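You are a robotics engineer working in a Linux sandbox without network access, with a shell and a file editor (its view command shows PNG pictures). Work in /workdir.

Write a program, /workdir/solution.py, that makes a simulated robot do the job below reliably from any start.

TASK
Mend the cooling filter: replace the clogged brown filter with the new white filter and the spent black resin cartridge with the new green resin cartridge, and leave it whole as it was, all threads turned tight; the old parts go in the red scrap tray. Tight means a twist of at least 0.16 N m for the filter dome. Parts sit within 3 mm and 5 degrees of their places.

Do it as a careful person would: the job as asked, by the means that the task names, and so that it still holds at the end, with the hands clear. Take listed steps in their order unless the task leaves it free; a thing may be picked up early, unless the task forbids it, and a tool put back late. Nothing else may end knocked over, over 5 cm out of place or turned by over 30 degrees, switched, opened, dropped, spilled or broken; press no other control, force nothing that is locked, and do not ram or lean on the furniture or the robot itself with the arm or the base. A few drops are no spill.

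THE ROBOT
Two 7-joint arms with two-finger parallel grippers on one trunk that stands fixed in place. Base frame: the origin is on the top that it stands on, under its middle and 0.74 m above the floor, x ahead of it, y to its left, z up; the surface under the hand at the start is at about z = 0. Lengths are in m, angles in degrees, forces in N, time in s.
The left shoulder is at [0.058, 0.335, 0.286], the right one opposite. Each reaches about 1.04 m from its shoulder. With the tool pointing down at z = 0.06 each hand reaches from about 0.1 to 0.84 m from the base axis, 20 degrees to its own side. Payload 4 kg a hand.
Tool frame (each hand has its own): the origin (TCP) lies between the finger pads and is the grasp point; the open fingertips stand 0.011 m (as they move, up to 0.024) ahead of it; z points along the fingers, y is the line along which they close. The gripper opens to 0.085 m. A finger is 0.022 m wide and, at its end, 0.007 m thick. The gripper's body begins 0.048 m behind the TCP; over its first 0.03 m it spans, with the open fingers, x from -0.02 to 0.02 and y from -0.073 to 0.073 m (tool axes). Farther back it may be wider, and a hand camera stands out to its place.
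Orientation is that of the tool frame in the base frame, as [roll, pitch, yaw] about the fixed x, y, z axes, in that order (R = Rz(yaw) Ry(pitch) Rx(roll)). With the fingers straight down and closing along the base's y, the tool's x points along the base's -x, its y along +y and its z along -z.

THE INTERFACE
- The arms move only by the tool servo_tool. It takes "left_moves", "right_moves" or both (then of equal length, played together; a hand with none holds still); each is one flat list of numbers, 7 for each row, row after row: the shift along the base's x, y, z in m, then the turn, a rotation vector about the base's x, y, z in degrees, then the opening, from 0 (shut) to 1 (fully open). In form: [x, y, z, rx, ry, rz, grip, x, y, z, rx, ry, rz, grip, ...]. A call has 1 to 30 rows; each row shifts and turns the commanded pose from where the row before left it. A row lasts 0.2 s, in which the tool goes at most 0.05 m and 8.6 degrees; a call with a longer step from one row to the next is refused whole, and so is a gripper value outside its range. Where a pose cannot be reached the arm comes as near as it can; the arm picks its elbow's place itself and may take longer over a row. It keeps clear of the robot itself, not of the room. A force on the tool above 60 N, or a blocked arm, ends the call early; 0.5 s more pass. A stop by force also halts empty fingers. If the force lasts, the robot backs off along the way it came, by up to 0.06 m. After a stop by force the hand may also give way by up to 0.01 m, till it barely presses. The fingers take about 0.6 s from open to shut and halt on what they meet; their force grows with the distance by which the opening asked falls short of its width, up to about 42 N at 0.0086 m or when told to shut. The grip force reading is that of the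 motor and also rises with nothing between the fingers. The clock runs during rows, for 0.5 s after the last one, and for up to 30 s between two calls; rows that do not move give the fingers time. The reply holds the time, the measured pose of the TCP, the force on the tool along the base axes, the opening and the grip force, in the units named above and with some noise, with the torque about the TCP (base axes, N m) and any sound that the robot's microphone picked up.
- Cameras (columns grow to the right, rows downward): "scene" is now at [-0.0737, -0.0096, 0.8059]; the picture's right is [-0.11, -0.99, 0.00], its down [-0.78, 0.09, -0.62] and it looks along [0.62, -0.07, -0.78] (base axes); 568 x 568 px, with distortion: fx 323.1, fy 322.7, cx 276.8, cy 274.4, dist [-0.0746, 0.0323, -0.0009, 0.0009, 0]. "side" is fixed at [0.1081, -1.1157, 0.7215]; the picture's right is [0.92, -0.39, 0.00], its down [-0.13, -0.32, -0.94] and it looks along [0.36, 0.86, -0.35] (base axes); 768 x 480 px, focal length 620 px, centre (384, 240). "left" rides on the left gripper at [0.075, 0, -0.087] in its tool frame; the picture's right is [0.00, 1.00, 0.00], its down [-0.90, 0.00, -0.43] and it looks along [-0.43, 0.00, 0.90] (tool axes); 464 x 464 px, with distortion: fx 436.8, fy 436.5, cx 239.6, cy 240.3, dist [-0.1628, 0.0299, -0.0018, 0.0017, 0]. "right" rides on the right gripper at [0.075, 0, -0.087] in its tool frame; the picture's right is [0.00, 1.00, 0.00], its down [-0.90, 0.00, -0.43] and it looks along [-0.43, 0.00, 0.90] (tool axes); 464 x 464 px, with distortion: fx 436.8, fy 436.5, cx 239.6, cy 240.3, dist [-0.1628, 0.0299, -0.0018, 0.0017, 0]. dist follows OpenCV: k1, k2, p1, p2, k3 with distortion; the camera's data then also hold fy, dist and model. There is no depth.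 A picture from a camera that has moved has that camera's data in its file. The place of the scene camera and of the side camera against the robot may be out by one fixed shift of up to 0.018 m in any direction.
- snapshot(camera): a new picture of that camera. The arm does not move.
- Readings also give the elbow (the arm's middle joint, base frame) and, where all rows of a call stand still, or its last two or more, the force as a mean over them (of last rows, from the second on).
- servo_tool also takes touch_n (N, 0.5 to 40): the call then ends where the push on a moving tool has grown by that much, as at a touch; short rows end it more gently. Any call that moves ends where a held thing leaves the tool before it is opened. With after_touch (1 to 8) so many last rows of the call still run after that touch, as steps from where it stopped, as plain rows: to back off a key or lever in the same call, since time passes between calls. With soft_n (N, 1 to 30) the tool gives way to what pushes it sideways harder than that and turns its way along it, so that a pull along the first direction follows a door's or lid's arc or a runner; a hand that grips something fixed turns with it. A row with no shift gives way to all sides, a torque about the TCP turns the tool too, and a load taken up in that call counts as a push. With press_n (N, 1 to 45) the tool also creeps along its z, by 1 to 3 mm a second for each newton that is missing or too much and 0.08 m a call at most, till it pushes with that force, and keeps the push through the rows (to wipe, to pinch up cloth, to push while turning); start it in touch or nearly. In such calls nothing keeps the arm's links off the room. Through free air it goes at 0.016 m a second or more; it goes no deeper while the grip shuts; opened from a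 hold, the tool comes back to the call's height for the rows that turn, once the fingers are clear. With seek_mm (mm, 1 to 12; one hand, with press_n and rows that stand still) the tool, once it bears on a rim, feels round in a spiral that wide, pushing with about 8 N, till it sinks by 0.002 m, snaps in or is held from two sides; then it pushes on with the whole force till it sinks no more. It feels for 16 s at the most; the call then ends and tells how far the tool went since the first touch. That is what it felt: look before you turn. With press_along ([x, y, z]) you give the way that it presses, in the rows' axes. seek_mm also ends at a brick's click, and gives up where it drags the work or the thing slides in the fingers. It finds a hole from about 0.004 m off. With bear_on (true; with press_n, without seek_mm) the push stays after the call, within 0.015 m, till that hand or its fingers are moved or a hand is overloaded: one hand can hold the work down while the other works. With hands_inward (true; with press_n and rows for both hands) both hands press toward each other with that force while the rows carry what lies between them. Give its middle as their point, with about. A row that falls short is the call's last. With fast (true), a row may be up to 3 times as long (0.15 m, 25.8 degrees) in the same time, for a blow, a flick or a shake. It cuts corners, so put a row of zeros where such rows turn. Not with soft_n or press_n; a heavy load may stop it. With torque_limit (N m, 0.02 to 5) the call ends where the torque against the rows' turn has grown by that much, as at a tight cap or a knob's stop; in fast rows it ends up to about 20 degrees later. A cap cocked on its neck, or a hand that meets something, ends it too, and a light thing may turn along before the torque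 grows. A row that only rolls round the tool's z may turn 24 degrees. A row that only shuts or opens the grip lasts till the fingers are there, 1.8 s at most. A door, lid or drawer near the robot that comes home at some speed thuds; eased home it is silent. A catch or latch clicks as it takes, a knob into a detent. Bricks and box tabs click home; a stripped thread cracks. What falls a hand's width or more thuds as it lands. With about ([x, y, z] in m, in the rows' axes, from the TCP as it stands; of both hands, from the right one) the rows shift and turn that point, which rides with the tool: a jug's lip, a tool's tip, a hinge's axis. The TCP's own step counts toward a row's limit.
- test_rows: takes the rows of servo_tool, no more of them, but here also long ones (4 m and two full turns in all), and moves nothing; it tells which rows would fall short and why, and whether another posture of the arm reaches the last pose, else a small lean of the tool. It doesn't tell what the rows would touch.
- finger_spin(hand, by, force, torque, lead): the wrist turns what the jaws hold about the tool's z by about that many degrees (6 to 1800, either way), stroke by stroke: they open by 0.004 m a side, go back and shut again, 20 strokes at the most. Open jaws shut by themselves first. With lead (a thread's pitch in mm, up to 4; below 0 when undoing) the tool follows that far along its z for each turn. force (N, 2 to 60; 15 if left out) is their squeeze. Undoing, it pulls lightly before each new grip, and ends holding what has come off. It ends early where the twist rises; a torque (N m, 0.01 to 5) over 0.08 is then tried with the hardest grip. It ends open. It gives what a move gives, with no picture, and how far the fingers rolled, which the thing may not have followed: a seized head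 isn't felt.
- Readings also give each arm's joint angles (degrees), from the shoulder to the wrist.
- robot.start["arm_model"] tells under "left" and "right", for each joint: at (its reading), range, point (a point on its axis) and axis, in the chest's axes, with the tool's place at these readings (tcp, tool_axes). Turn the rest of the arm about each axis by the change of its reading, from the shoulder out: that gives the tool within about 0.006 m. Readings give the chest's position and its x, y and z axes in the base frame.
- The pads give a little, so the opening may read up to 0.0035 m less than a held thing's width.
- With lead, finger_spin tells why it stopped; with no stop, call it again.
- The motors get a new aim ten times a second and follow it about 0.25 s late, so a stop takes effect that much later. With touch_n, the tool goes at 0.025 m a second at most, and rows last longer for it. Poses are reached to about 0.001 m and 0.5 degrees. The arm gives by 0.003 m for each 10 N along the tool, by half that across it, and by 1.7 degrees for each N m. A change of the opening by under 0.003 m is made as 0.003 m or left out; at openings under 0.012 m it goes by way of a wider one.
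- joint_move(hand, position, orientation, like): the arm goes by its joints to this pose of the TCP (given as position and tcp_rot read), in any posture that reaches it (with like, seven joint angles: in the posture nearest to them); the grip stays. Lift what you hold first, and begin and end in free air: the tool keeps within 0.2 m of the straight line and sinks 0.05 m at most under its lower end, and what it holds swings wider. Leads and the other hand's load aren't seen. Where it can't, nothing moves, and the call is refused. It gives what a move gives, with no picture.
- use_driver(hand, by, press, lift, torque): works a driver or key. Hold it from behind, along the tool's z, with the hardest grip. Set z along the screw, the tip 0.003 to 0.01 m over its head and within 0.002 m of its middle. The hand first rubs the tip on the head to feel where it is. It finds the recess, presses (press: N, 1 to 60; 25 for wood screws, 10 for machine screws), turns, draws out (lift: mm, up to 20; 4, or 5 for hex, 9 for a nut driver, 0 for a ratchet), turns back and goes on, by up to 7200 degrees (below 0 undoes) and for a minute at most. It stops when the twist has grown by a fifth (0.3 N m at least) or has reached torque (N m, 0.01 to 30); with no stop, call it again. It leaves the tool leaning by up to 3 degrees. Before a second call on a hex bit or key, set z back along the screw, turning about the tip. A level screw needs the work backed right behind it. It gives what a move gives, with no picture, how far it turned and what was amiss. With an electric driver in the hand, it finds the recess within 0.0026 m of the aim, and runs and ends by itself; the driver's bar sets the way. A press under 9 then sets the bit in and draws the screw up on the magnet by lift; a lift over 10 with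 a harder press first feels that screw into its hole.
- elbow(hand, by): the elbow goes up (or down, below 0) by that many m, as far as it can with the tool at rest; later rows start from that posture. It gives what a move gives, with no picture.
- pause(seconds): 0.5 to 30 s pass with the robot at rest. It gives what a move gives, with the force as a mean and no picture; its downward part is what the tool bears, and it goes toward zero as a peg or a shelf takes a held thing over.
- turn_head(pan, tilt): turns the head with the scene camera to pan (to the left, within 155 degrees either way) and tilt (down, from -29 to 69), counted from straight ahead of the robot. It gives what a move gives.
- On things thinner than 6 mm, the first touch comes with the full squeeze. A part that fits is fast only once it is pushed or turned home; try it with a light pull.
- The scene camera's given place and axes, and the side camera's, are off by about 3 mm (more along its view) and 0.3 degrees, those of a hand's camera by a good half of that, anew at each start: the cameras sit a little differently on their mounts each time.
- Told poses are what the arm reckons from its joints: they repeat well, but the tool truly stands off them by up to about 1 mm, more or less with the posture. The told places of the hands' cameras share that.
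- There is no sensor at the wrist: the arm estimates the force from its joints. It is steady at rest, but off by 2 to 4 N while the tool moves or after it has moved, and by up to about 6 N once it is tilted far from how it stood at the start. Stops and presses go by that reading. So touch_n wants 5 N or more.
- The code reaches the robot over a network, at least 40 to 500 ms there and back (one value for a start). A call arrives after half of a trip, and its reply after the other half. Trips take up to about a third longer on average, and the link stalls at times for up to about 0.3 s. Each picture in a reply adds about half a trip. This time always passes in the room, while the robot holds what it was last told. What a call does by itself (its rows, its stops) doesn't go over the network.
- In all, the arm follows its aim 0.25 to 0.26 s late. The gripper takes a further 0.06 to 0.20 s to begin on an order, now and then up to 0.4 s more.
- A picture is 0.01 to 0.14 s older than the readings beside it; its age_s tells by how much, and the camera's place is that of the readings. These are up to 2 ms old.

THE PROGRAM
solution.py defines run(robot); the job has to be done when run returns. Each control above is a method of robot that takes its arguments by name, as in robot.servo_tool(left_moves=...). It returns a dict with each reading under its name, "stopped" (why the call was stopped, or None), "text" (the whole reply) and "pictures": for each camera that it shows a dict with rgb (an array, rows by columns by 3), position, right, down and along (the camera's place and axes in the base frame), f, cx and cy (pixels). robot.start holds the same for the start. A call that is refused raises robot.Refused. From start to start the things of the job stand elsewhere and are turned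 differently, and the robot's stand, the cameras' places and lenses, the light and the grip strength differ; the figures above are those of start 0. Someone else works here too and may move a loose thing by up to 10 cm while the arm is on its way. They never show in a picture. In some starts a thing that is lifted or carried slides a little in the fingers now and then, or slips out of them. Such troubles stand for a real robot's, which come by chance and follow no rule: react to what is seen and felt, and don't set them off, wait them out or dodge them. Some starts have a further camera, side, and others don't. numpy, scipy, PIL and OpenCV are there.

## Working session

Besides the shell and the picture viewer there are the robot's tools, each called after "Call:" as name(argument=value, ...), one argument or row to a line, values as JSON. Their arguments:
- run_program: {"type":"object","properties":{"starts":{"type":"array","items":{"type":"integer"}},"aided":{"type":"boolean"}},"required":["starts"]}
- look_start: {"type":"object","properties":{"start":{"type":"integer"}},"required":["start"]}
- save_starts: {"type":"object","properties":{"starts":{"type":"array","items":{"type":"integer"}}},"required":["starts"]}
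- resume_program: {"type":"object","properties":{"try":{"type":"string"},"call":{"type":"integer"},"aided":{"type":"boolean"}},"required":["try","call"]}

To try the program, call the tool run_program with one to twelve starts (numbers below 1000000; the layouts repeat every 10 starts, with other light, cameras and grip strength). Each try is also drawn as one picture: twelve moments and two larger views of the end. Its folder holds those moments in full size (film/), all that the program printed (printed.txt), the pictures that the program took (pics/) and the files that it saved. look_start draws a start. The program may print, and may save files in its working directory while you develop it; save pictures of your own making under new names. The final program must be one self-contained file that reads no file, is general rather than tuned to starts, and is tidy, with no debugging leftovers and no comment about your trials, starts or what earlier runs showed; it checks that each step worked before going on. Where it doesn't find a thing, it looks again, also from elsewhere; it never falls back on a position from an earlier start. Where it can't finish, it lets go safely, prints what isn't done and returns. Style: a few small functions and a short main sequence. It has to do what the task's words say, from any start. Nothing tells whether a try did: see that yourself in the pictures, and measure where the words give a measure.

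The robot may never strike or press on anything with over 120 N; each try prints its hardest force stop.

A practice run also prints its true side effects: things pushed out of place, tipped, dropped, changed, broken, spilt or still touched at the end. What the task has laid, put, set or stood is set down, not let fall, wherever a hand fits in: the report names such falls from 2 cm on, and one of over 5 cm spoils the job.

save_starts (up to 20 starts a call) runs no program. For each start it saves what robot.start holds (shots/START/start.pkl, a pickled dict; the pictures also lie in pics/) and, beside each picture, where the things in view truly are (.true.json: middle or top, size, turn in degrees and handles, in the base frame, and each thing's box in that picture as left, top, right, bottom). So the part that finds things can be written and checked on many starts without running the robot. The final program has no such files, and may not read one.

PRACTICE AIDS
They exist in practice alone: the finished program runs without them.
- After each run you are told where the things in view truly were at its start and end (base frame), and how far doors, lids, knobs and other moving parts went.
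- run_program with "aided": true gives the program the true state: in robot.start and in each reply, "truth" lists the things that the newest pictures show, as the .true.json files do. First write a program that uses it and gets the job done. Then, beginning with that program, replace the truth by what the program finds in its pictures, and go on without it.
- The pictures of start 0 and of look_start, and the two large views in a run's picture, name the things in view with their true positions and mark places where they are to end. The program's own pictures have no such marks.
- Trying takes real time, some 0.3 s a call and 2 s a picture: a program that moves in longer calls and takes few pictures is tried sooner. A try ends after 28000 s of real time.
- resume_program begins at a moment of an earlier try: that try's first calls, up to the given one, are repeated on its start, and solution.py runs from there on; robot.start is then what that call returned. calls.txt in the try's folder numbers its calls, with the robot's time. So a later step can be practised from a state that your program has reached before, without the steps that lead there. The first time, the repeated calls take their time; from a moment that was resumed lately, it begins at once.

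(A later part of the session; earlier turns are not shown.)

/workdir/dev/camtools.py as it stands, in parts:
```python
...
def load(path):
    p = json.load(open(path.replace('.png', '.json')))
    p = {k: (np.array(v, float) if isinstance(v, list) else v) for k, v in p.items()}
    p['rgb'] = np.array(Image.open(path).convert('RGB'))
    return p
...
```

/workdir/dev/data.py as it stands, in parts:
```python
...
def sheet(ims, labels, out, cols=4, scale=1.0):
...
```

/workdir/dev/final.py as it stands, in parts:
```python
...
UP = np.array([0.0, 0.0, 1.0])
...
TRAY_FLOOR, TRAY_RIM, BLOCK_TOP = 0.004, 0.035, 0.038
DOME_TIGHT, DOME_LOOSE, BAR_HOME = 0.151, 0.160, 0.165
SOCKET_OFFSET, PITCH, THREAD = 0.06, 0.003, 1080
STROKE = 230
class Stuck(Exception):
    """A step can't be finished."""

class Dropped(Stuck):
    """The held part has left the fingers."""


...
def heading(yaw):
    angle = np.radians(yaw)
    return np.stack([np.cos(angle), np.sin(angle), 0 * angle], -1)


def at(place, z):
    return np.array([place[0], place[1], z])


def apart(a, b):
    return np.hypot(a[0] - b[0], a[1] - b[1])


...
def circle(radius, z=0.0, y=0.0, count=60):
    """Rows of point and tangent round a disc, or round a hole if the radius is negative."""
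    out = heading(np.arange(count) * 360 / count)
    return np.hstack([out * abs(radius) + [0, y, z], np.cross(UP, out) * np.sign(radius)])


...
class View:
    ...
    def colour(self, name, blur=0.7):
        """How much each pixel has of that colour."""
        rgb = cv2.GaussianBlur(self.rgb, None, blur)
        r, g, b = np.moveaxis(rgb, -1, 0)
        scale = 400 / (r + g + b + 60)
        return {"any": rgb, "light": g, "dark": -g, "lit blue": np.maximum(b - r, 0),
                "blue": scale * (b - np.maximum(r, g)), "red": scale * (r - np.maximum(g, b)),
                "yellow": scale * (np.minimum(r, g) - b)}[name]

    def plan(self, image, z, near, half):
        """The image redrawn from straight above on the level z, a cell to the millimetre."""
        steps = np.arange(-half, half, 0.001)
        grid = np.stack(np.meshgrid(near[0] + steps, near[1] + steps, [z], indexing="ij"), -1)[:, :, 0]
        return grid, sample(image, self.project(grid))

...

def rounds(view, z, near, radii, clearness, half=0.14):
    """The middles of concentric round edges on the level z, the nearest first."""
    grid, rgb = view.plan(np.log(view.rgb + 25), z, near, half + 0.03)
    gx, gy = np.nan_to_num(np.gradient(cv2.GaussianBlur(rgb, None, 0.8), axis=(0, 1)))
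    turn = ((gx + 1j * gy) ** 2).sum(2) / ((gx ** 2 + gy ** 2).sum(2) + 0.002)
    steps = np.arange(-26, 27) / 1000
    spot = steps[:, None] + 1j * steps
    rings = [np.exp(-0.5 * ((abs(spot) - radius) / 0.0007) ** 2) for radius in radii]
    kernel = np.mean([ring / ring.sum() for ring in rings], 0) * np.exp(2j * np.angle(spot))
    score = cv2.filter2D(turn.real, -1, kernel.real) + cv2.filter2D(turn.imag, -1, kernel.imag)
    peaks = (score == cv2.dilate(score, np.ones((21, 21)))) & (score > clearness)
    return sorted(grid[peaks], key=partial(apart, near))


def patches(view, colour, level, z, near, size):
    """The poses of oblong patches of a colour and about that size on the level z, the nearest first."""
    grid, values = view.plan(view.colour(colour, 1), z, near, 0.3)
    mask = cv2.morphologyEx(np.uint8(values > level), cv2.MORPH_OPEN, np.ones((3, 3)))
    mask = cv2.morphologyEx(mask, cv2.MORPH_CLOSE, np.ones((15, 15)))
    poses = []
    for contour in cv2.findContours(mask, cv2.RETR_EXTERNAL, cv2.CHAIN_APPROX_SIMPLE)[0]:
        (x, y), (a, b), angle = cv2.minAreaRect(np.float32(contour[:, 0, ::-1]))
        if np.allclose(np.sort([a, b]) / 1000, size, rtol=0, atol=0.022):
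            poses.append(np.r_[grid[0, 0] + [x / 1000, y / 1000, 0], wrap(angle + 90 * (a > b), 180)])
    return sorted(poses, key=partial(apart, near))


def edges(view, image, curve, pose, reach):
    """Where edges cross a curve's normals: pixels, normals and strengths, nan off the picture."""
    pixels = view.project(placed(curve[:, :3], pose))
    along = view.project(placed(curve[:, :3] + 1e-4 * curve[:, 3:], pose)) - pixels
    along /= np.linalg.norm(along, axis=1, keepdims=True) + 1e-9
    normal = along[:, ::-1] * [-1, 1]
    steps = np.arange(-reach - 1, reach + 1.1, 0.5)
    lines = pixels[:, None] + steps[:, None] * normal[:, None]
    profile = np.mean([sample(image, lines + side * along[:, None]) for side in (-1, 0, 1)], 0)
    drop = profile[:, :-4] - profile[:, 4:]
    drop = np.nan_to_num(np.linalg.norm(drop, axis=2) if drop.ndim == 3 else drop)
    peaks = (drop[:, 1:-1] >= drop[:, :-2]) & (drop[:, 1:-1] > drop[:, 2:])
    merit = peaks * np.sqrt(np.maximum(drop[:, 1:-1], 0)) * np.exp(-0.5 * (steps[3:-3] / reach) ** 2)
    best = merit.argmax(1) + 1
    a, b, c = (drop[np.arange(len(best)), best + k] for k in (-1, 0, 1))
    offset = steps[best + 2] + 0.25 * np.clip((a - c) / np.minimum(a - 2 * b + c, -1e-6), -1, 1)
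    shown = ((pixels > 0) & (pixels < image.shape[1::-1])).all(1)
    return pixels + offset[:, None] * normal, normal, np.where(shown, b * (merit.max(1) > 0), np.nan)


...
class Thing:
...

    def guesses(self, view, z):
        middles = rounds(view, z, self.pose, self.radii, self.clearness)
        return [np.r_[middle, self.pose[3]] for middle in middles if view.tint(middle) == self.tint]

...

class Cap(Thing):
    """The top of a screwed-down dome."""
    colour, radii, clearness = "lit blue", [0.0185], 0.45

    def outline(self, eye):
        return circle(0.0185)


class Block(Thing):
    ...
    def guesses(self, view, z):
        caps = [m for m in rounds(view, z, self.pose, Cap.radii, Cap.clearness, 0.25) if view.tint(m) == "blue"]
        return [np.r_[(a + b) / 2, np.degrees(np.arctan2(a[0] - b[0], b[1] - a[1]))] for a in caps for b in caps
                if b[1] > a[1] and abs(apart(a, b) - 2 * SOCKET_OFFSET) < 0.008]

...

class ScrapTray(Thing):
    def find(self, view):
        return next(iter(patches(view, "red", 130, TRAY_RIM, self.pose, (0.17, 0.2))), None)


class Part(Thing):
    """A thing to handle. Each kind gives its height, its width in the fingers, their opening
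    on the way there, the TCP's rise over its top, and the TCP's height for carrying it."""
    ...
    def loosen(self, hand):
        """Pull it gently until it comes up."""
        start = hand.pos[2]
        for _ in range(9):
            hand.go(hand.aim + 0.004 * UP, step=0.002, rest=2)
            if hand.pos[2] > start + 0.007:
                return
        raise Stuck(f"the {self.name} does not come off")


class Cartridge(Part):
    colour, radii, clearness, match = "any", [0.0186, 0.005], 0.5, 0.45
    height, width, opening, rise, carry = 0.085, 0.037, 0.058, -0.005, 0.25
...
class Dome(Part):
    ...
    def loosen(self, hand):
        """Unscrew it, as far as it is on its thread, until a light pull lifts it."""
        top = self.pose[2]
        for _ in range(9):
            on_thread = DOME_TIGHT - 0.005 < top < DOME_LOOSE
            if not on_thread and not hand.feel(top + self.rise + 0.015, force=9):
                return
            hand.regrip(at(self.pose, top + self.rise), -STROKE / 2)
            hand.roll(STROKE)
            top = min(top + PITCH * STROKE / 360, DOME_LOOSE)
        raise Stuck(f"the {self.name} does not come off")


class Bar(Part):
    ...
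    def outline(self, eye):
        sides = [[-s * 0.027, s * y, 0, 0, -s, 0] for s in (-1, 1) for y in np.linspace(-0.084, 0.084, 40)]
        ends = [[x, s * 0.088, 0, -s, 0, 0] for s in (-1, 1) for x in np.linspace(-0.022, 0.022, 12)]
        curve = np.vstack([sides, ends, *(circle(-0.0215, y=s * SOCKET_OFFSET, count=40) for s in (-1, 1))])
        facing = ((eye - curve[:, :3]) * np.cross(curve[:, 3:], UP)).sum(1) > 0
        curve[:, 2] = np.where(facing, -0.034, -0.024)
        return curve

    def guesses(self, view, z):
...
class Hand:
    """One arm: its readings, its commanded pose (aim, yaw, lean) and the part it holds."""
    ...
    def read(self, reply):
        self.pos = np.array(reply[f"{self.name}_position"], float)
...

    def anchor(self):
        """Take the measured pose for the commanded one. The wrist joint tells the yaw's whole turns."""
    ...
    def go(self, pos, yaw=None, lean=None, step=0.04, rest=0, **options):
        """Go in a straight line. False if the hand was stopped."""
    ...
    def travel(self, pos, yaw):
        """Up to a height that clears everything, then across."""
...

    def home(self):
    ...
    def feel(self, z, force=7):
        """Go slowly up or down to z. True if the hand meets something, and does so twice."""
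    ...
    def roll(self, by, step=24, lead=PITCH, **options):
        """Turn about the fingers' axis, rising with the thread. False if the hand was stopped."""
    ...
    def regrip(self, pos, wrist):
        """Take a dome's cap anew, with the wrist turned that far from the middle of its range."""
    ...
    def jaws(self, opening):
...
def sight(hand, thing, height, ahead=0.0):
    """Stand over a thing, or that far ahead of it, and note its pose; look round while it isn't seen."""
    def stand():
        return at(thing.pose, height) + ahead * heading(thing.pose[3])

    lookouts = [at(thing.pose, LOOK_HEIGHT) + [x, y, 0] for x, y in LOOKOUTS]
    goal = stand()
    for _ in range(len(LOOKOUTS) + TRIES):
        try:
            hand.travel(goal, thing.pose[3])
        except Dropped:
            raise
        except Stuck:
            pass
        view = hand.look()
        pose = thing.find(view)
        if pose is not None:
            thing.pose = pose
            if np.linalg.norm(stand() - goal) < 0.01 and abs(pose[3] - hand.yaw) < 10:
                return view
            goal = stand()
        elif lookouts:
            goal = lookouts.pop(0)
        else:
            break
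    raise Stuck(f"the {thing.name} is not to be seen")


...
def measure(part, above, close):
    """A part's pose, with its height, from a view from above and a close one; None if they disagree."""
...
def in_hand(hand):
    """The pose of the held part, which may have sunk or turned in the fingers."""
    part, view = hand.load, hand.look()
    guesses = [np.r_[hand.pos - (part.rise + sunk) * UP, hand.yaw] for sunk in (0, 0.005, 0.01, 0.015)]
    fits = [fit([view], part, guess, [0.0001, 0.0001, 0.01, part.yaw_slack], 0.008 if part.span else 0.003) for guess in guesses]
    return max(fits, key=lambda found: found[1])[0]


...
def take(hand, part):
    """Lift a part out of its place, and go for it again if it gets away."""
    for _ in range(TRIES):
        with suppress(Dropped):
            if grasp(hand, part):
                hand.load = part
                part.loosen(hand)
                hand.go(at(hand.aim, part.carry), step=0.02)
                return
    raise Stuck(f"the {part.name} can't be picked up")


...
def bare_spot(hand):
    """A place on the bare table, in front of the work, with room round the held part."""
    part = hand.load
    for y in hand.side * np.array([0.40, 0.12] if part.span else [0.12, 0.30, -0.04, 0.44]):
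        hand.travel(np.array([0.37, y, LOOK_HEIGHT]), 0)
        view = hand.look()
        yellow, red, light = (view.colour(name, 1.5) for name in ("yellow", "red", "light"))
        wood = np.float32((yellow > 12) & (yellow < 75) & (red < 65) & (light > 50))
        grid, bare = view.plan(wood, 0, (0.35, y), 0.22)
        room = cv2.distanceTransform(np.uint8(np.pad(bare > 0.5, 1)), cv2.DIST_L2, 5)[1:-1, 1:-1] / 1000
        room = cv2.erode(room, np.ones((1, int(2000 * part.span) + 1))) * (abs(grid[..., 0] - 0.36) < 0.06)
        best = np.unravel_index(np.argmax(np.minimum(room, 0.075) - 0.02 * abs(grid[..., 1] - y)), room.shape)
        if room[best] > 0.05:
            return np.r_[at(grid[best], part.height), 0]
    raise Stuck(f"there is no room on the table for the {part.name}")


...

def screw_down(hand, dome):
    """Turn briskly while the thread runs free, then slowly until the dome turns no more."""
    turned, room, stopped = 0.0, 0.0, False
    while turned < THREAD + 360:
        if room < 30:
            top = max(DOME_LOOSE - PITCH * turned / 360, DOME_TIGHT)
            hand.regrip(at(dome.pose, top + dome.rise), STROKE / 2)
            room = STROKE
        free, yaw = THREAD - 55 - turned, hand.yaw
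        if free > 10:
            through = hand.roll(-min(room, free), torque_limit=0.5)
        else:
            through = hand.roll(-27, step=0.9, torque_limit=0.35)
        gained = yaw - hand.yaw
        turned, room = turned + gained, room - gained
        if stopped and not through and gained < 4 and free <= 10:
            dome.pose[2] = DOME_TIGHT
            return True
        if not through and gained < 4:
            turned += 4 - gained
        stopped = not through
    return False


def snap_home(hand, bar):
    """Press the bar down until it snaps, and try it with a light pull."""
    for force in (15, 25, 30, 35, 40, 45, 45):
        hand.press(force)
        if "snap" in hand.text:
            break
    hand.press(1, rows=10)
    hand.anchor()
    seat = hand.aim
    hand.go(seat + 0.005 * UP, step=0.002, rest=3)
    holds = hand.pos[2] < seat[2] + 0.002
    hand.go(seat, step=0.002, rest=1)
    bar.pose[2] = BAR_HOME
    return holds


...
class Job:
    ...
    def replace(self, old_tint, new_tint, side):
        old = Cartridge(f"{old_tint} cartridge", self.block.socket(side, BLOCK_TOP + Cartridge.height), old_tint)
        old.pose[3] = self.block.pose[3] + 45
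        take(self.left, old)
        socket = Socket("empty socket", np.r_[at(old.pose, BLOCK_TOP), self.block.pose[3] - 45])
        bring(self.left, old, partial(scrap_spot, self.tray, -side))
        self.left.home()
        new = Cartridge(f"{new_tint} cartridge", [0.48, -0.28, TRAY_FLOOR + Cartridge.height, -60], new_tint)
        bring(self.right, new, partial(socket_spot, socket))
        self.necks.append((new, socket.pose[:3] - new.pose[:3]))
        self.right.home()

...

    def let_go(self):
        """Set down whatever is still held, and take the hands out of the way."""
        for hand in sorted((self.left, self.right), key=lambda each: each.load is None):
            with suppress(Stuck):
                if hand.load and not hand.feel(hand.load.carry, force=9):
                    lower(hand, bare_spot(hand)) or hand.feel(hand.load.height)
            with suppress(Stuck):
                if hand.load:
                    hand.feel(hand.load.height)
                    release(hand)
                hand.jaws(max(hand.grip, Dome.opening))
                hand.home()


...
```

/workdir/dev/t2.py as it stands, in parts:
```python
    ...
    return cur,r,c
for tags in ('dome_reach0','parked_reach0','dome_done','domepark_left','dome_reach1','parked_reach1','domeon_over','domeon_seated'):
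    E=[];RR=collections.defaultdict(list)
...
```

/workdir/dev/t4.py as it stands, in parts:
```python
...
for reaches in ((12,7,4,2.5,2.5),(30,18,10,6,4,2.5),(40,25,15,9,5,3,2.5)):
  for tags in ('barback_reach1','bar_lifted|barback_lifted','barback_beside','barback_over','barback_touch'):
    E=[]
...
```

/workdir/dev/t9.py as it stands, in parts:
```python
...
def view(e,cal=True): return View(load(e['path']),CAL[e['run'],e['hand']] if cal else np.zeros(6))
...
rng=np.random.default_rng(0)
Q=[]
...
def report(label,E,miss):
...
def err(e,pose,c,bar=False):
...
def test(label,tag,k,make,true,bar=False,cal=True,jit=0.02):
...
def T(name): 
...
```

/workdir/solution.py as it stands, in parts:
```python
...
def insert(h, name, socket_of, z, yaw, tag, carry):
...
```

View /workdir/tmp/a.png

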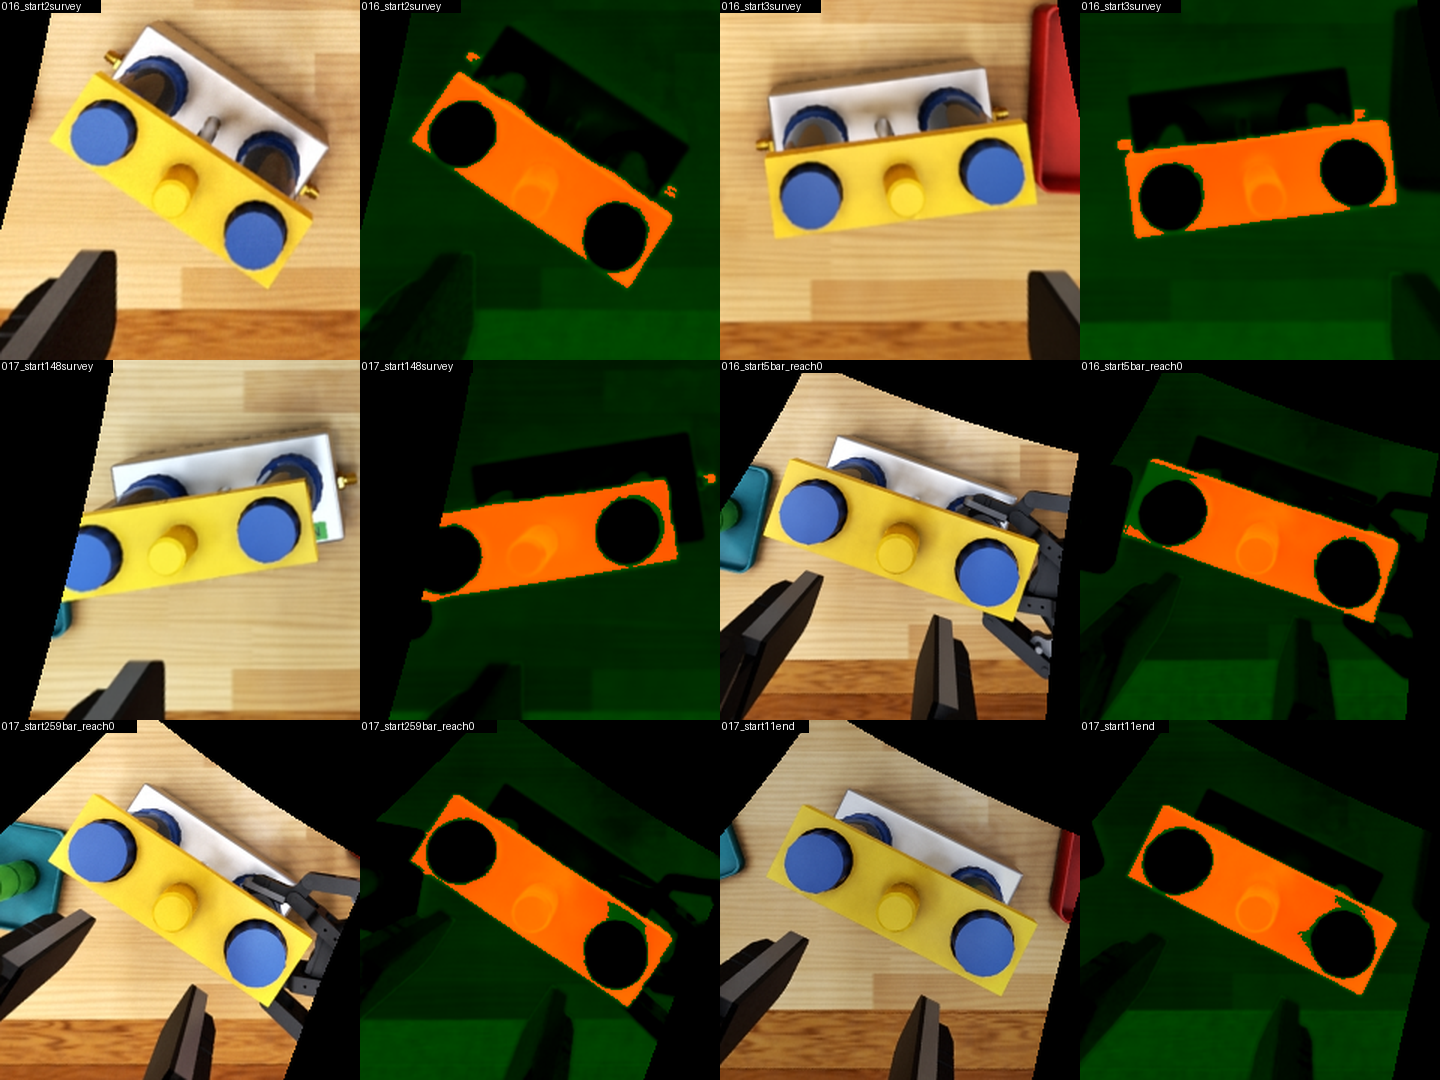

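```bash
cd /workdir/dev && python - <<'EOF'
s=open('final.py').read()
a=s.index('def patches('); b=s.index('def edges(')
s=s[:a]+'''def patch(view, colour, level, z, near, covers):
    """The pose on the level z at which a flat shape best covers a colour; a list of one or none."""
    grid, values = view.plan(view.colour(colour, 1), z, near, 0.3)
    grid, mask = grid[::2, ::2], np.float32(values > level)[::2, ::2]
    steps = np.arange(-72, 73) * 0.002
    spots = np.stack(np.meshgrid(steps, steps, [0], indexing="ij"), -1)[:, :, 0]
    best, poses = 0.6, []
    for yaw in range(-90, 90, 2):
        x, y = abs(spots @ heading(yaw)), abs(spots @ heading(yaw + 90))
        inside = covers(x, y, 0)
        border = covers(x, y, 0.01) & ~inside
        score = cv2.filter2D(mask, -1, inside / inside.sum() - border / border.sum(), borderType=cv2.BORDER_CONSTANT)
        if score.max() > best:
            best, poses = score.max(), [np.r_[grid.reshape(-1, 3)[score.argmax()], yaw]]
    return poses


'''+s[b:]
s=s.replace('''class ScrapTray(Thing):
    def find(self, view):
        return next(iter(patches(view, "red", 130, TRAY_RIM, self.pose, (0.17, 0.2))), None)
''','''class ScrapTray(Thing):
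    def covers(self, x, y, margin):
        return (x < 0.085 + margin) & (y < 0.1 + margin)

    def find(self, view):
        return next(iter(patch(view, "red", 130, TRAY_RIM, self.pose, self.covers)), None)
''')
s=s.replace('''    def guesses(self, view, z):
        return [pose + [0, 0, 0.024, 0] for pose in patches(view, "yellow", 85, z - 0.024, self.pose, (0.056, 0.176))]
''','''    def covers(self, x, y, margin):
        return (x < 0.028 + margin) & (y < 0.088 + margin) & (np.hypot(x, y - SOCKET_OFFSET) > 0.0215 - margin)

    def guesses(self, view, z):
        return [pose + [0, 0, 0.024, 0] for pose in patch(view, "yellow", 75, z - 0.024, self.pose, self.covers)]
''')
s=s.replace('colour, radii, clearness = "lit blue", [0.0185], 0.45','colour, radii, clearness, match = "lit blue", [0.0185], 0.45, 0.3')
open('final.py','w').write(s)
EOF
cat > t11.py <<'EOF'
from t9 import *
test('cap','hold0',None,lambda c:Cap('b',c,'blue'),T('dome'),jit=0.005)
for tag,k in (('survey',2),('calib',0),('bar_reach0',None),('barpark_left',None),('end',None)): test('bar',tag,k,lambda c:Bar('b',c),T('bar'),True)
test('tray','survey',0,lambda c:ScrapTray('b',[0.46,0.28,0.035,0]),T('red scrap'),True)
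test('tray','tray',None,lambda c:ScrapTray('b',[0.46,0.28,0.035,0]),T('red scrap'),True)
EOF
time python t11.py
cat > t12.py <<'EOF'
from t9 import *
from types import SimpleNamespace as NS
# two-view measure, in-hand, negatives
for cls,tag,names in ((Bar,'bar',['bar']),(Bar,'barback',['bar']),(Dome,'dome',['dome']*2),(Dome,'parked',['dome']*2),(Cartridge,'old',['brown','black']),(Cartridge,'new',['white','green'])):
    E=[];miss=[];N=[]
    for k,n in enumerate(names):
        for e0,e1 in zip(find(tag+'_reach0',k=k),find(tag+'_reach1',k=k)):
            c=T(n)(e0); v0,v1=view(e0),view(e1)
            p=cls('x',c+[0,0,rng.uniform(-.004,.004),0],'blue' if n=='dome' else n); f=p.find(v0)
            if f is None: miss.append(e0['run']); continue
            p.pose=f; m=measure(p,v0,v1)
            if m is None: miss.append((e0['run'],round(Q[-1],2))); continue
            E.append(err(e0,m,c,cls is Bar))
            for d in (0.012,0.03):
                v2=view(e1); v2.eye=v2.eye+d*heading(rng.uniform(0,360)); m=measure(p,v0,v2); N.append((Q[-1],m is not None))
    report('measure '+tag,E,miss); N=np.array(N); print('      negatives: max q',N[:,0].max().round(2),'accepted',N[:,1].sum())
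for cls,tags,names in ((Bar,'barback_over|barpark_low',['bar']),(Bar,'barback_touch',['bar']),(Dome,'domeon_near|domepark_low',['dome']),(Dome,'domeon_seated',['dome']),(Cartridge,'new_near|new_seated',['white','green']),(Cartridge,'scrap_low',['brown','black'])):
    for n in names:
        E=[]
        for e in find(tags):
            c=T(n)(e)
            if c is None or np.linalg.norm(c[:3]-e['pos'])>0.03: continue
            h=NS(load=cls('x',c),look=lambda:view(e),pos=np.array(e['pos']),yaw=e['yaw']); Q.clear(); m=in_hand(h); Q.append(max(Q))
            E.append(err(e,m,c,cls is Bar))
        report('held '+n+' '+tags,E,[])
EOF
time python t12.py
```

```text
cap hold0                          n 16 miss [] mean [ 0.09 -0.03  0.    0.    0.87] sd [0.94 0.79 0.   0.  ] max [1.82 2.67 0.   0.  ] minq 0.43
bar survey                         n 16 miss [] mean [ 0.59 -0.1   0.    0.08  0.6 ] sd [0.77 0.77 0.   0.43] max [2.   2.32 0.   1.13] minq 0.5
bar calib                          n 16 miss [] mean [0.76 0.18 0.   0.15 0.59] sd [0.61 0.49 0.   0.31] max [2.19 1.24 0.   0.64] minq 0.53
bar bar_reach0                     n 16 miss [] mean [0.24 0.75 0.   0.05 0.56] sd [0.65 0.75 0.   0.33] max [1.89 2.44 0.   0.7 ] minq 0.46
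bar barpark_left                   n 16 miss [] mean [ 0.18  0.14  0.   -0.08  0.85] sd [0.6  0.32 0.   0.26] max [2.16 0.72 0.   0.57] minq 0.79
bar end                            n 13 miss [] mean [ 0.21 -0.08  0.   -0.06  0.61] sd [0.48 0.53 0.   0.25] max [1.02 1.14 0.   0.41] minq 0.52
tray survey                        n 13 miss [('start148', np.float64(0.036)), ('start259', None), ('start9', None)] mean [-2.92  0.62  0.   -0.15  0.52] sd [1.21 1.21 0.   0.66] max [6. 3. 0. 1.] minq 0.52
tray tray                          n 16 miss [('start4', None), ('start4', None), ('start5', None), ('start5', None), ('start11', None), ('start11', None), ('start148', None), ('start148', None), ('start259', None), ('start259', None), ('start37', None), ('start37', None), ('start9', None), ('start9', None)] mean [-0.37  0.25  0.   -0.38  0.52] sd [0.7  1.2  0.   0.78] max [2. 3. 0. 2.] minq 0.52
measure bar                        n 15 miss [('017_start148', np.float64(0.21))] mean [-0.44  0.35  1.42  0.14  0.33] sd [0.65 0.56 0.39 0.36] max [1.53 1.57 2.14 0.66] minq 0.26
      negatives: max q 0.08 accepted 0.0
measure barback                    n 14 miss [] mean [ 0.1   0.24 -0.08 -0.08  0.66] sd [0.35 0.41 0.33 0.3 ] max [0.98 0.74 0.67 0.6 ] minq 0.52
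      negatives: max q 0.27 accepted 1.0
measure dome                       n 32 miss [] mean [ 0.38 -0.07  0.51  0.    0.8 ] sd [0.62 0.46 0.46 0.  ] max [1.96 1.05 1.19 0.  ] minq 0.72
      negatives: max q 0.12 accepted 0.0
measure parked                     n 28 miss [] mean [0.34 0.05 0.14 0.   0.73] sd [0.54 0.39 0.47 0.  ] max [1.36 0.77 1.36 0.  ] minq 0.58
      negatives: max q 0.1 accepted 0.0
measure old                        n 30 miss [] mean [ 0.38  0.03 -0.03  0.    0.69] sd [0.46 0.5  0.28 0.  ] max [1.07 1.36 0.6  0.  ] minq 0.59
      negatives: max q 0.33 accepted 1.0
measure new                        n 30 miss [] mean [ 0.08 -0.11  0.05  0.    0.75] sd [0.47 0.38 0.38 0.  ] max [0.99 1.14 1.21 0.  ] minq 0.61
      negatives: max q 0.22 accepted 0.0
held bar barback_over|barpark_low  n 29 miss [] mean [0.05 0.15 0.08 0.05 0.57] sd [0.69 0.38 1.07 0.35] max [1.4  1.1  3.01 0.69] minq 0.36
held bar barback_touch             n 13 miss [] mean [ 0.   -0.16  0.35 -0.23  0.45] sd [0.57 0.37 0.84 0.39] max [1.2  0.82 1.49 0.96] minq 0.33
held dome domeon_near|domepark_low n 59 miss [] mean [ 0.28 -0.05  0.18  0.    0.66] sd [0.68 0.46 1.18 0.  ] max [1.88 1.07 6.77 0.  ] minq 0.33
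held dome domeon_seated            n 28 miss [] mean [ 0.18 -0.11  0.91  0.    0.7 ] sd [0.69 0.46 0.71 0.  ] max [1.67 0.83 1.97 0.  ] minq 0.48
held white new_near|new_seated     n 30 miss [] mean [ 0.14 -0.17  0.34  0.    0.62] sd [0.48 0.27 0.57 0.  ] max [1.16 0.65 1.41 0.  ] minq 0.51
held green new_near|new_seated     n 28 miss [] mean [ 0.28 -0.18 -0.12  0.    0.55] sd [0.47 0.31 0.65 0.  ] max [1.27 0.65 1.58 0.  ] minq 0.44
held brown scrap_low               n 15 miss [] mean [0.03 0.22 0.35 0.   0.63] sd [0.44 0.44 0.6  0.  ] max [0.92 1.19 1.2  0.  ] minq 0.46
held black scrap_low               n 15 miss [] mean [0.05 0.05 0.26 0.   0.52] sd [0.66 0.49 0.62 0.  ] max [1.27 1.14 1.34 0.  ] minq 0.39
real	0m45.253s
user	0m44.606s
sys	0m0.916s

real	0m38.692s
user	0m38.238s
sys	0m0.420s
```

```bash
cd /workdir/dev && cat > t10.py <<'EOF'
from t9 import *
ims=[];labs=[]
for tag,k,names in (('survey',0,('start9','start259','start148')),('tray',0,('start4','start11','start37'))):
  for e in find(tag,k=k):
    if e['run'][4:] not in names: continue
    v=view(e); c=T('red scrap')(e); g,val=v.plan(v.colour('red',1),0.035,c,0.17); g,rgb=v.plan(v.rgb,0.035,c,0.17)
    ims+= [np.nan_to_num(rgb).astype(np.uint8),np.dstack([np.uint8(val>130)*255,np.uint8(np.clip(np.nan_to_num(val),0,255)),np.uint8(val>85)*0])]; labs+=[e['run']+tag]*2
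    print(e['run'],np.nanpercentile(val[130:210,130:210],[1,10,50,90]),np.nanpercentile(val[:40],[50,99]))
sheet(ims,labs,'/workdir/tmp/a.png',cols=4,scale=1)
from types import SimpleNamespace as NS
for e in find('domeon_near|domepark_low'):
    c=T('dome')(e)
    h=NS(load=Dome('x',c),look=lambda:view(e),pos=np.array(e['pos']),yaw=e['yaw']); Q.clear(); m=in_hand(h)
    if abs(m[2]-c[2])>0.002: print(e['run'],e['tag'],(m-c)[:3]*1000,(c[:3]-e['pos'])*1000,np.round(Q,2))
EOF
python t10.py
```

```text
017_start148 [122.35 126.67 135.03 149.71] [13.17 24.58]
017_start259 [108.6  110.4  119.03 130.89] [15.26 21.4 ]
017_start9 [113.91 115.83 122.77 131.58] [18.7  25.42]
016_start4 [ 33.9  120.66 130.96 150.45] [nan nan]
017_start11 [ 35.16 119.31 127.02 143.76] [nan nan]
017_start37 [ 49.73 122.61 131.03 155.85] [nan nan]
016_start4 domepark_low [-0.79  0.08  2.11] [ 0.8 -0.1 -4.8] [0.63 0.63 0.18 0.11]
017_start10 domeon_near [-1.5   0.5   6.77] [  1.5  -0.5 -12.4] [0.33 0.29 0.29 0.16]
017_start8 domepark_low [ 1.5   0.81 -2.4 ] [-1.5 -0.8 -3.2] [0.53 0.46 0.46 0.2 ]
numpy/lib/_nanfunctions_impl.py:1406: RuntimeWarning: All-NaN slice encountered
  return _nanquantile_unchecked(
```

View /workdir/tmp/a.png

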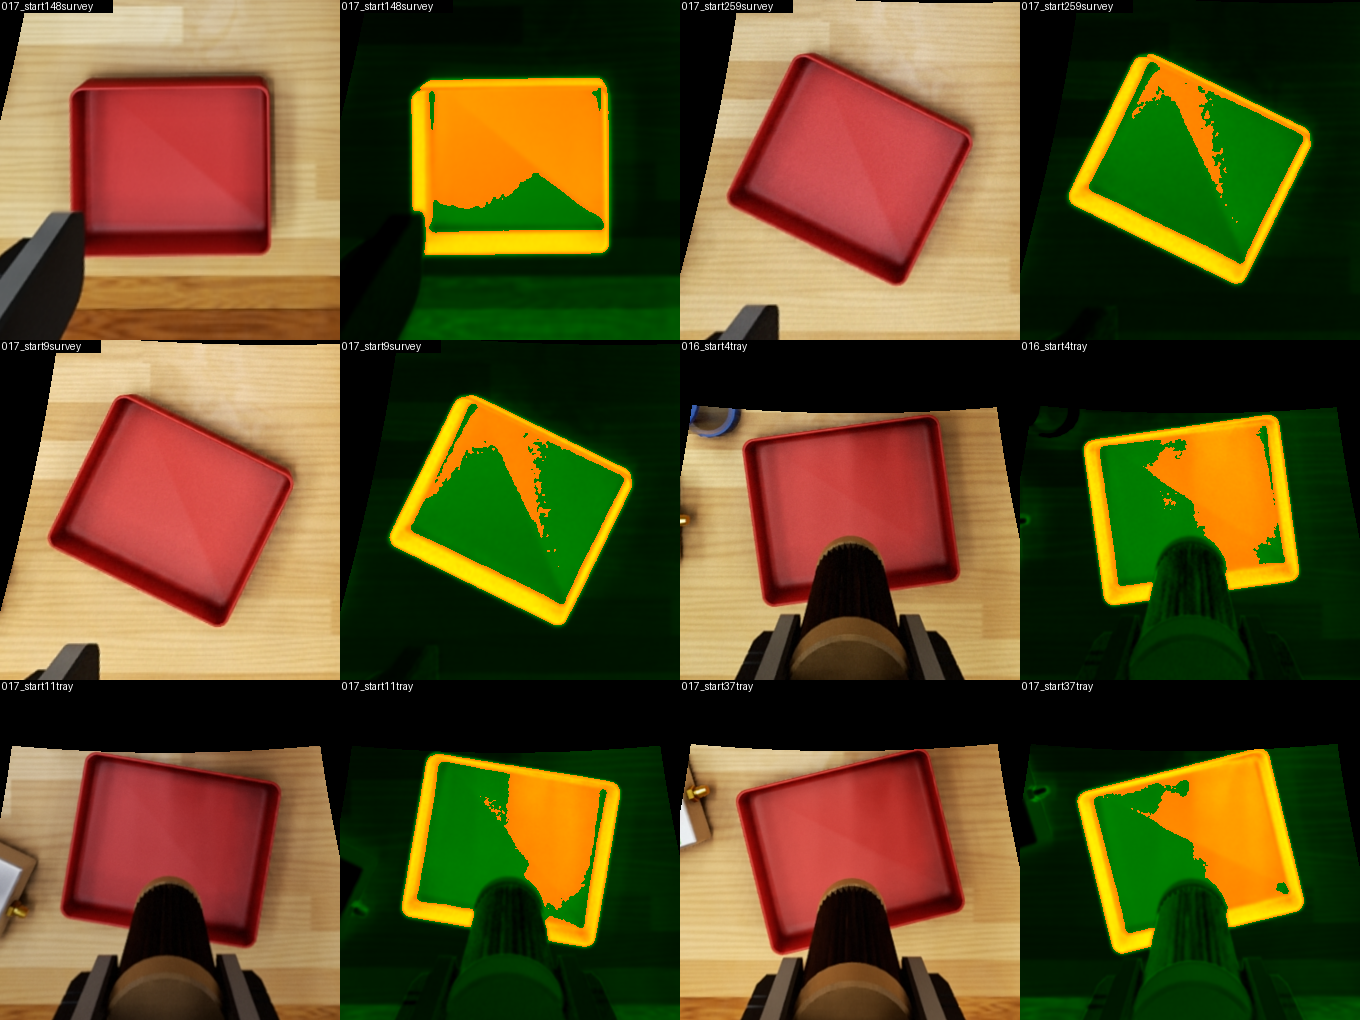

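```bash
cd /workdir/dev && python - <<'EOF'
s=open('final.py').read()
s=s.replace('''        return {"any": rgb, "light": g, "dark": -g, "lit blue": np.maximum(b - r, 0),
                "blue": scale * (b - np.maximum(r, g)), "red": scale * (r - np.maximum(g, b)),
                "yellow": scale * (np.minimum(r, g) - b)}[name]
''','''        yellow = scale * (np.minimum(r, g) - b)
        return {"any": rgb, "dark": -g, "lit blue": np.maximum(b - r, 0), "yellow": yellow,
                "blue": scale * (b - np.maximum(r, g)), "red": scale * (r - g - abs(g - b)),
                "table": np.minimum.reduce([yellow - 12, 75 - yellow, 125 - scale * (r - b), g - 50])}[name]
''')
s=s.replace('patch(view, "red", 130,','patch(view, "red", 55,')
s=s.replace('''        yellow, red, light = (view.colour(name, 1.5) for name in ("yellow", "red", "light"))
        wood = np.float32((yellow > 12) & (yellow < 75) & (red < 65) & (light > 50))
        grid, bare = view.plan(wood, 0, (0.35, y), 0.22)
        room = cv2.distanceTransform(np.uint8(np.pad(bare > 0.5, 1))''','''        grid, table = view.plan(view.colour("table", 1.5), 0, (0.35, y), 0.22)
        room = cv2.distanceTransform(np.uint8(np.pad(table > 0, 1))''')
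s=s.replace('''        curve = np.vstack([sides, ends, *(circle(-0.0215, y=s * SOCKET_OFFSET, count=40) for s in (-1, 1))])
        facing = ((eye - curve[:, :3]) * np.cross(curve[:, 3:], UP)).sum(1) > 0
        curve[:, 2] = np.where(facing, -0.034, -0.024)
        return curve
''','''        curve = np.vstack([sides, ends, *(circle(-0.0215, y=s * SOCKET_OFFSET) for s in (-1, 1))])
        facing = ((eye - curve[:, :3]) * np.cross(curve[:, 3:], UP)).sum(1) > 0
        curve[:, 2] = np.where(facing, -0.034, -0.024)
        return curve[~facing | (np.arange(len(curve)) < len(sides + ends))]
''')
s=s.replace("[0.0001, 0.0001, 0.01, part.yaw_slack], 0.008 if part.span else 0.003)","[0.0005, 0.0005, 0.01, part.yaw_slack], 0.008 if part.span else 0.004)")
open('final.py','w').write(s)
EOF
python t11.py; python t12.py
```

```text
cap hold0                          n 16 miss [] mean [ 0.09 -0.03  0.    0.    0.87] sd [0.94 0.79 0.   0.  ] max [1.82 2.67 0.   0.  ] minq 0.43
bar survey                         n 16 miss [] mean [0.7  0.03 0.   0.07 0.68] sd [0.84 1.19 0.   0.41] max [1.99 2.5  0.   1.07] minq 0.56
bar calib                          n 16 miss [] mean [0.77 0.19 0.   0.15 0.63] sd [0.6  0.49 0.   0.31] max [2.19 1.23 0.   0.64] minq 0.56
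bar bar_reach0                     n 16 miss [] mean [0.28 0.91 0.   0.02 0.65] sd [0.65 0.86 0.   0.43] max [1.9  2.63 0.   1.22] minq 0.5
bar barpark_left                   n 16 miss [] mean [ 0.35  0.14  0.   -0.06  0.84] sd [0.66 0.32 0.   0.27] max [2.38 0.6  0.   0.58] minq 0.76
bar end                            n 13 miss [] mean [ 0.2   0.16  0.   -0.08  0.67] sd [0.47 0.61 0.   0.25] max [0.98 1.14 0.   0.41] minq 0.58
tray survey                        n 16 miss [] mean [-2.25  0.63  0.    0.06  0.58] sd [1.3  1.11 0.   0.66] max [4. 3. 0. 1.] minq 0.58
tray tray                          n 30 miss [] mean [-0.4   0.07  0.   -0.07  0.58] sd [0.61 0.93 0.   0.63] max [2. 3. 0. 1.] minq 0.58
measure bar                        n 16 miss [] mean [-0.22  0.41  1.63  0.34  0.47] sd [0.71 0.54 0.41 0.37] max [1.54 1.58 2.21 0.93] minq 0.39
      negatives: max q 0.19 accepted 0.0
measure barback                    n 14 miss [] mean [-0.01  0.12  0.41 -0.08  0.64] sd [0.32 0.49 0.55 0.3 ] max [0.62 1.2  1.19 0.61] minq 0.56
      negatives: max q 0.18 accepted 0.0
measure dome                       n 32 miss [] mean [ 0.38 -0.07  0.51  0.    0.8 ] sd [0.6  0.46 0.41 0.  ] max [1.91 1.04 1.18 0.  ] minq 0.7
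      negatives: max q 0.11 accepted 0.0
measure parked                     n 28 miss [] mean [0.35 0.05 0.1  0.   0.72] sd [0.56 0.39 0.5  0.  ] max [1.76 0.78 1.25 0.  ] minq 0.57
      negatives: max q 0.1 accepted 0.0
measure old                        n 30 miss [] mean [ 0.37  0.03 -0.02  0.    0.69] sd [0.46 0.5  0.28 0.  ] max [1.1  1.36 0.56 0.  ] minq 0.6
      negatives: max q 0.25 accepted 0.0
measure new                        n 30 miss [] mean [ 0.07 -0.11  0.05  0.    0.75] sd [0.47 0.38 0.38 0.  ] max [1.02 1.14 1.21 0.  ] minq 0.61
      negatives: max q 0.2 accepted 0.0
held bar barback_over|barpark_low  n 29 miss [] mean [0.02 0.17 0.81 0.05 0.59] sd [0.61 0.4  0.76 0.4 ] max [1.3  1.31 2.15 0.88] minq 0.44
held bar barback_touch             n 13 miss [] mean [-0.06 -0.15  1.   -0.09  0.54] sd [0.52 0.4  0.56 0.35] max [1.12 0.83 1.86 0.75] minq 0.4
held dome domeon_near|domepark_low n 59 miss [] mean [0.27 0.   0.1  0.   0.69] sd [0.65 0.44 0.7  0.  ] max [1.86 1.08 2.33 0.  ] minq 0.31
held dome domeon_seated            n 28 miss [] mean [ 0.19 -0.08  0.91  0.    0.75] sd [0.61 0.46 0.57 0.  ] max [1.6  1.03 1.85 0.  ] minq 0.58
held white new_near|new_seated     n 30 miss [] mean [ 0.14 -0.16  0.31  0.    0.65] sd [0.43 0.3  0.5  0.  ] max [1.06 0.76 1.27 0.  ] minq 0.55
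held green new_near|new_seated     n 28 miss [] mean [ 0.27 -0.16 -0.15  0.    0.56] sd [0.43 0.28 0.6  0.  ] max [1.16 0.68 1.54 0.  ] minq 0.44
held brown scrap_low               n 15 miss [] mean [0.08 0.25 0.29 0.   0.68] sd [0.41 0.34 0.56 0.  ] max [0.79 0.95 1.09 0.  ] minq 0.49
held black scrap_low               n 15 miss [] mean [0.13 0.16 0.15 0.   0.55] sd [0.64 0.5  0.59 0.  ] max [1.19 1.34 1.22 0.  ] minq 0.45
```

```bash
cd /workdir/dev && python - <<'EOF'
s=open('final.py').read()
def rep(a,b):
    global s
    assert s.count(a)==1,(s.count(a),a)
    s=s.replace(a,b)
def between(a,b,new):
    global s
    i=s.index(a); j=s.index(b,i) if b else len(s)
    s=s[:i]+new+s[j:]
rep('class Dropped(Stuck):','class Dropped(Exception):')
rep('def rounds(view, z, near, radii, clearness, half=0.14):','def rounds(view, z, near, radii, clearness):')
rep('z, near, half + 0.03)','z, near, 0.28)')
rep('Cap.clearness, 0.25)','Cap.clearness)')
between('    def find(self, view):\n        for z in','class Cap(','''    def find(self, view):
        """Its pose in this view, or None. Only close to its old place may it be at another height."""
        guesses = [guess for z in (self.pose[2], *self.levels) for guess in self.guesses(view, z)]
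        close = [guess for guess in guesses if apart(guess, self.pose) < 0.05]
        for guess in close + [guess for guess in guesses if abs(guess[2] - self.pose[2]) < 0.001]:
            pose, match = fit([view], self, guess, [0.005, 0.005, 0, self.yaw_slack])
            if match > self.match:
                return pose
        return None


''')
rep('''        start = hand.pos[2]
        for _ in range(9):
            hand.go(hand.aim + 0.004 * UP, step=0.002, rest=2)
            if hand.pos[2] > start + 0.007:
                return
''','''        start = hand.pos
        for _ in range(8):
            hand.go(hand.aim + 0.004 * UP, step=0.002, rest=2)
            if hand.pos[2] > start[2] + 0.007:
                return
        hand.go(start, step=0.005)
''')
between('        top = self.pose[2]\n','        raise Stuck(f"the {self.name} does not come off")\n\n\nclass Bar','''        for _ in range(9):
            top = self.pose[2]
            on_thread = DOME_TIGHT - 0.005 < top < DOME_LOOSE
            if not on_thread and not hand.feel(top + self.rise + 0.015, force=9):
                return
            hand.regrip(at(self.pose, top + self.rise), -STROKE / 2)
            hand.roll(STROKE)
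            self.pose[2] = min(top + PITCH * STROKE / 360, DOME_LOOSE)
''')
rep('''        try:
            hand.travel(goal, thing.pose[3])
        except Dropped:
            raise
        except Stuck:
            pass
''','''        with suppress(Stuck):
            hand.travel(goal, thing.pose[3])
''')
rep('''                hand.load = part
                part.loosen(hand)
''','''                part.loosen(hand)
                hand.load = part
''')
between('def screw_down(','def snap_home(','''def screw_down(hand, dome):
    """Turn briskly while the thread runs free, then slowly until the dome turns no more."""
    turned = room = stops = 0
    while turned < THREAD + 360:
        if room < 30:
            top = max(DOME_LOOSE - PITCH * turned / 360, DOME_TIGHT)
            hand.regrip(at(dome.pose, top + dome.rise), STROKE / 2)
            room = STROKE
        free, yaw = THREAD - 55 - turned, hand.yaw
        if free > 10 and not stops:
            through = hand.roll(-min(room, free), torque_limit=0.5)
        else:
            through = hand.roll(-27, step=0.9, torque_limit=0.35)
        gained = yaw - hand.yaw
        turned, room = turned + gained, room - gained
        stops = 0 if through else 1 if gained > 4 else stops + 1
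        if stops > 1 + (free > 10):
            dome.pose[2] = DOME_TIGHT
            return turned > THREAD - 40
    return False


''')
rep('TRAY_FLOOR + Cartridge.height, -60]','TRAY_FLOOR + Cartridge.height, -45]')
between('    def let_go(self):',None,'''
def let_go(hand):
    """Set down what the hand still holds, and take it out of the way."""
    with suppress(Stuck, Dropped):
        if hand.load:
            with suppress(Stuck):
                hand.travel(at(bare_spot(hand), hand.load.carry), 0)
            hand.feel(hand.load.height - 0.02)
    hand.load = None
    with suppress(Stuck):
        hand.jaws(Dome.opening)
        hand.anchor()
        hand.home()


def run(robot):
    job = Job(robot)
    steps = [("find the filter block", job.look_round),
             ("take off the locking bar", job.remove_bar),
             ("unscrew the domes", job.remove_domes),
             ("replace the filter", partial(job.replace, "brown", "white", -1)),
             ("replace the resin cartridge", partial(job.replace, "black", "green", 1)),
             ("screw the domes on tight", job.refit_domes),
             ("put the locking bar back", job.refit_bar)]
    try:
        while steps:
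            steps[0][1]()
            steps.pop(0)
        print("The cooling filter is mended.")
    except (Stuck, robot.Refused) as trouble:
        print(f"Stopped: {trouble}. Not done: {'; '.join(what for what, _ in steps)}.")
    for hand in sorted((job.left, job.right), key=lambda hand: abs(hand.pos[1])):
        let_go(hand)
''')
rep('''        facing = ((eye - curve[:, :3]) * np.cross(curve[:, 3:], UP)).sum(1) > 0
        curve[:, 2] = np.where(facing, -0.034, -0.024)
        return curve[~facing | (np.arange(len(curve)) < len(sides + ends))]
''','''        facing = ((eye - curve[:, :3]) * np.cross(curve[:, 3:], UP)).sum(1)
        curve[:, 2] = np.where(facing > 0, -0.034, -0.024)
        return curve[(facing < -0.03) | (np.arange(len(curve)) < len(sides + ends))]
''')
open('final.py','w').write(s)
EOF
cat > hook.py <<'EOF'


# ================= development trace =================
import json as _json, traceback as _tb
np.set_printoptions(precision=4, suppress=True, linewidth=220)
_T, _NOW, _PICS, _DEPTH = [], [0.0], [], [0]
def _say(*a):
    _T.append(f"{_NOW[0]:6.1f} " + "  " * _DEPTH[0] + " ".join(str(x) for x in a)); open("trace.txt", "w").write("\n".join(_T))
def _fmt(x):
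    if isinstance(x, Hand): return x.name[0].upper()
    if isinstance(x, Thing): return x.name
    if isinstance(x, (View, partial)) or callable(x): return ""
    return str(x)
def _trace(owner, name, enter=False):
    f = owner[name] if isinstance(owner, dict) else getattr(owner, name)
    def g(*a, **k):
        label = name + "(" + " ".join(filter(None, map(_fmt, a))) + ")"
        if enter: _say(">", label); _DEPTH[0] += 1
        try: r = f(*a, **k)
        except BaseException as e:
            _DEPTH[0] -= enter; _say("!!", label, repr(e)); raise
        _DEPTH[0] -= enter
        h = next((x for x in a if isinstance(x, Hand)), None)
        _say("<" if enter else "=", label, _fmt(r), *([h.pos, round(float(h.yaw), 1), h.opening, _LAST.get(h.name)] if h else []), *(["q", round(_Q[0], 2), "pic", len(_PICS)] if name in ("find", "measure", "in_hand") else []))
        return r
    if isinstance(owner, dict): owner[name] = g
    else: setattr(owner, name, g)
_LAST, _Q = {}, [0]
_fit = fit
def fit(*a, **k):
    r = _fit(*a, **k); _Q[0] = float(r[1]); return r
_read = Hand.read
def _read2(s, r):
    _read(s, r); _NOW[0] = r.get("time", 0); _LAST[s.name] = (r[s.name + "_ft_force"], r[s.name + "_wrist_torque"][2], np.round(r[s.name + "_joint angles"]).astype(int).tolist())
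    x = [l for l in r.get("text", "").split("\n") if l and not l.startswith(("left", "right", "chest", "head", "time", "truth")) and "as much as was asked" not in l and "torque grew" not in l]
    if x and _NOW[0]: _say("   !", s.name, [l[:150] for l in x])
Hand.read = _read2
_look = Hand.look
def _look2(s):
    v = _look(s); _PICS.append(dict(hand=s.name, time=_NOW[0], pos=s.pos.tolist(), yaw=float(s.yaw), err=s.mount_error.tolist())); _json.dump(_PICS, open("pics.json", "w")); return v
Hand.look = _look2
_move = Hand.move
def _move2(s, pos, *a, **k):
    t = _NOW[0]; anchors = _A[0]
    try: _move(s, pos, *a, **k)
    finally:
        if _A[0] != anchors: _say("   ? move retried", s.name, _A[0] - anchors, np.array(pos), s.pos, a, _LAST.get(s.name))
Hand.move = _move2
_A = [0]; _anchor = Hand.anchor
def _anchor2(s): _A[0] += 1; _anchor(s)
Hand.anchor = _anchor2
for _n in ("calibrate", "take", "bring", "screw_down", "snap_home", "let_go"): _trace(globals(), _n, True)
for _n in ("measure", "in_hand", "grasp", "lower", "stands", "bare_spot", "scrap_spot", "socket_spot", "neck_spot", "post_spot"): _trace(globals(), _n)
_trace(Thing, "find"); _trace(ScrapTray, "find"); _trace(Hand, "feel"); _trace(Hand, "press"); _trace(Part, "loosen"); _trace(Dome, "loosen")
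_roll = Hand.roll
def _roll2(s, by, **k):
    y = s.yaw; r = _roll(s, by, **k)
    if "torque_limit" in k: _say("roll", round(by), r, "gained", round(y - s.yaw, 1), s.pos, _LAST.get(s.name))
    return r
Hand.roll = _roll2
EOF
python t12.py | head -4; python t11.py | sed -n 2,6p; cat final.py hook.py > ../solution.py; python -c "import sys; sys.path.insert(0,'/workdir'); import solution"
```

```text
measure bar                        n 16 miss [] mean [-0.32  0.41  1.6   0.24  0.48] sd [0.69 0.54 0.42 0.4 ] max [1.49 1.57 2.19 0.79] minq 0.39
      negatives: max q 0.21 accepted 0.0
measure barback                    n 14 miss [] mean [-0.09  0.04  0.56 -0.09  0.68] sd [0.29 0.39 0.37 0.3 ] max [0.61 0.74 1.18 0.62] minq 0.61
      negatives: max q 0.18 accepted 0.0
bar survey                         n 16 miss [] mean [ 0.62 -0.3   0.    0.09  0.69] sd [0.81 0.84 0.   0.43] max [2.06 2.44 0.   1.12] minq 0.56
bar calib                          n 16 miss [] mean [0.76 0.16 0.   0.15 0.68] sd [0.6  0.5  0.   0.31] max [2.18 1.23 0.   0.64] minq 0.62
bar bar_reach0                     n 16 miss [] mean [ 0.28  0.82  0.   -0.02  0.68] sd [0.66 0.72 0.   0.43] max [1.9  2.4  0.   1.24] minq 0.54
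bar barpark_left                   n 16 miss [] mean [ 0.35  0.14  0.   -0.06  0.9 ] sd [0.66 0.32 0.   0.26] max [2.37 0.59 0.   0.58] minq 0.82
bar end                            n 13 miss [] mean [ 0.19  0.1   0.   -0.08  0.72] sd [0.47 0.56 0.   0.25] max [0.94 1.14 0.   0.41] minq 0.62
```

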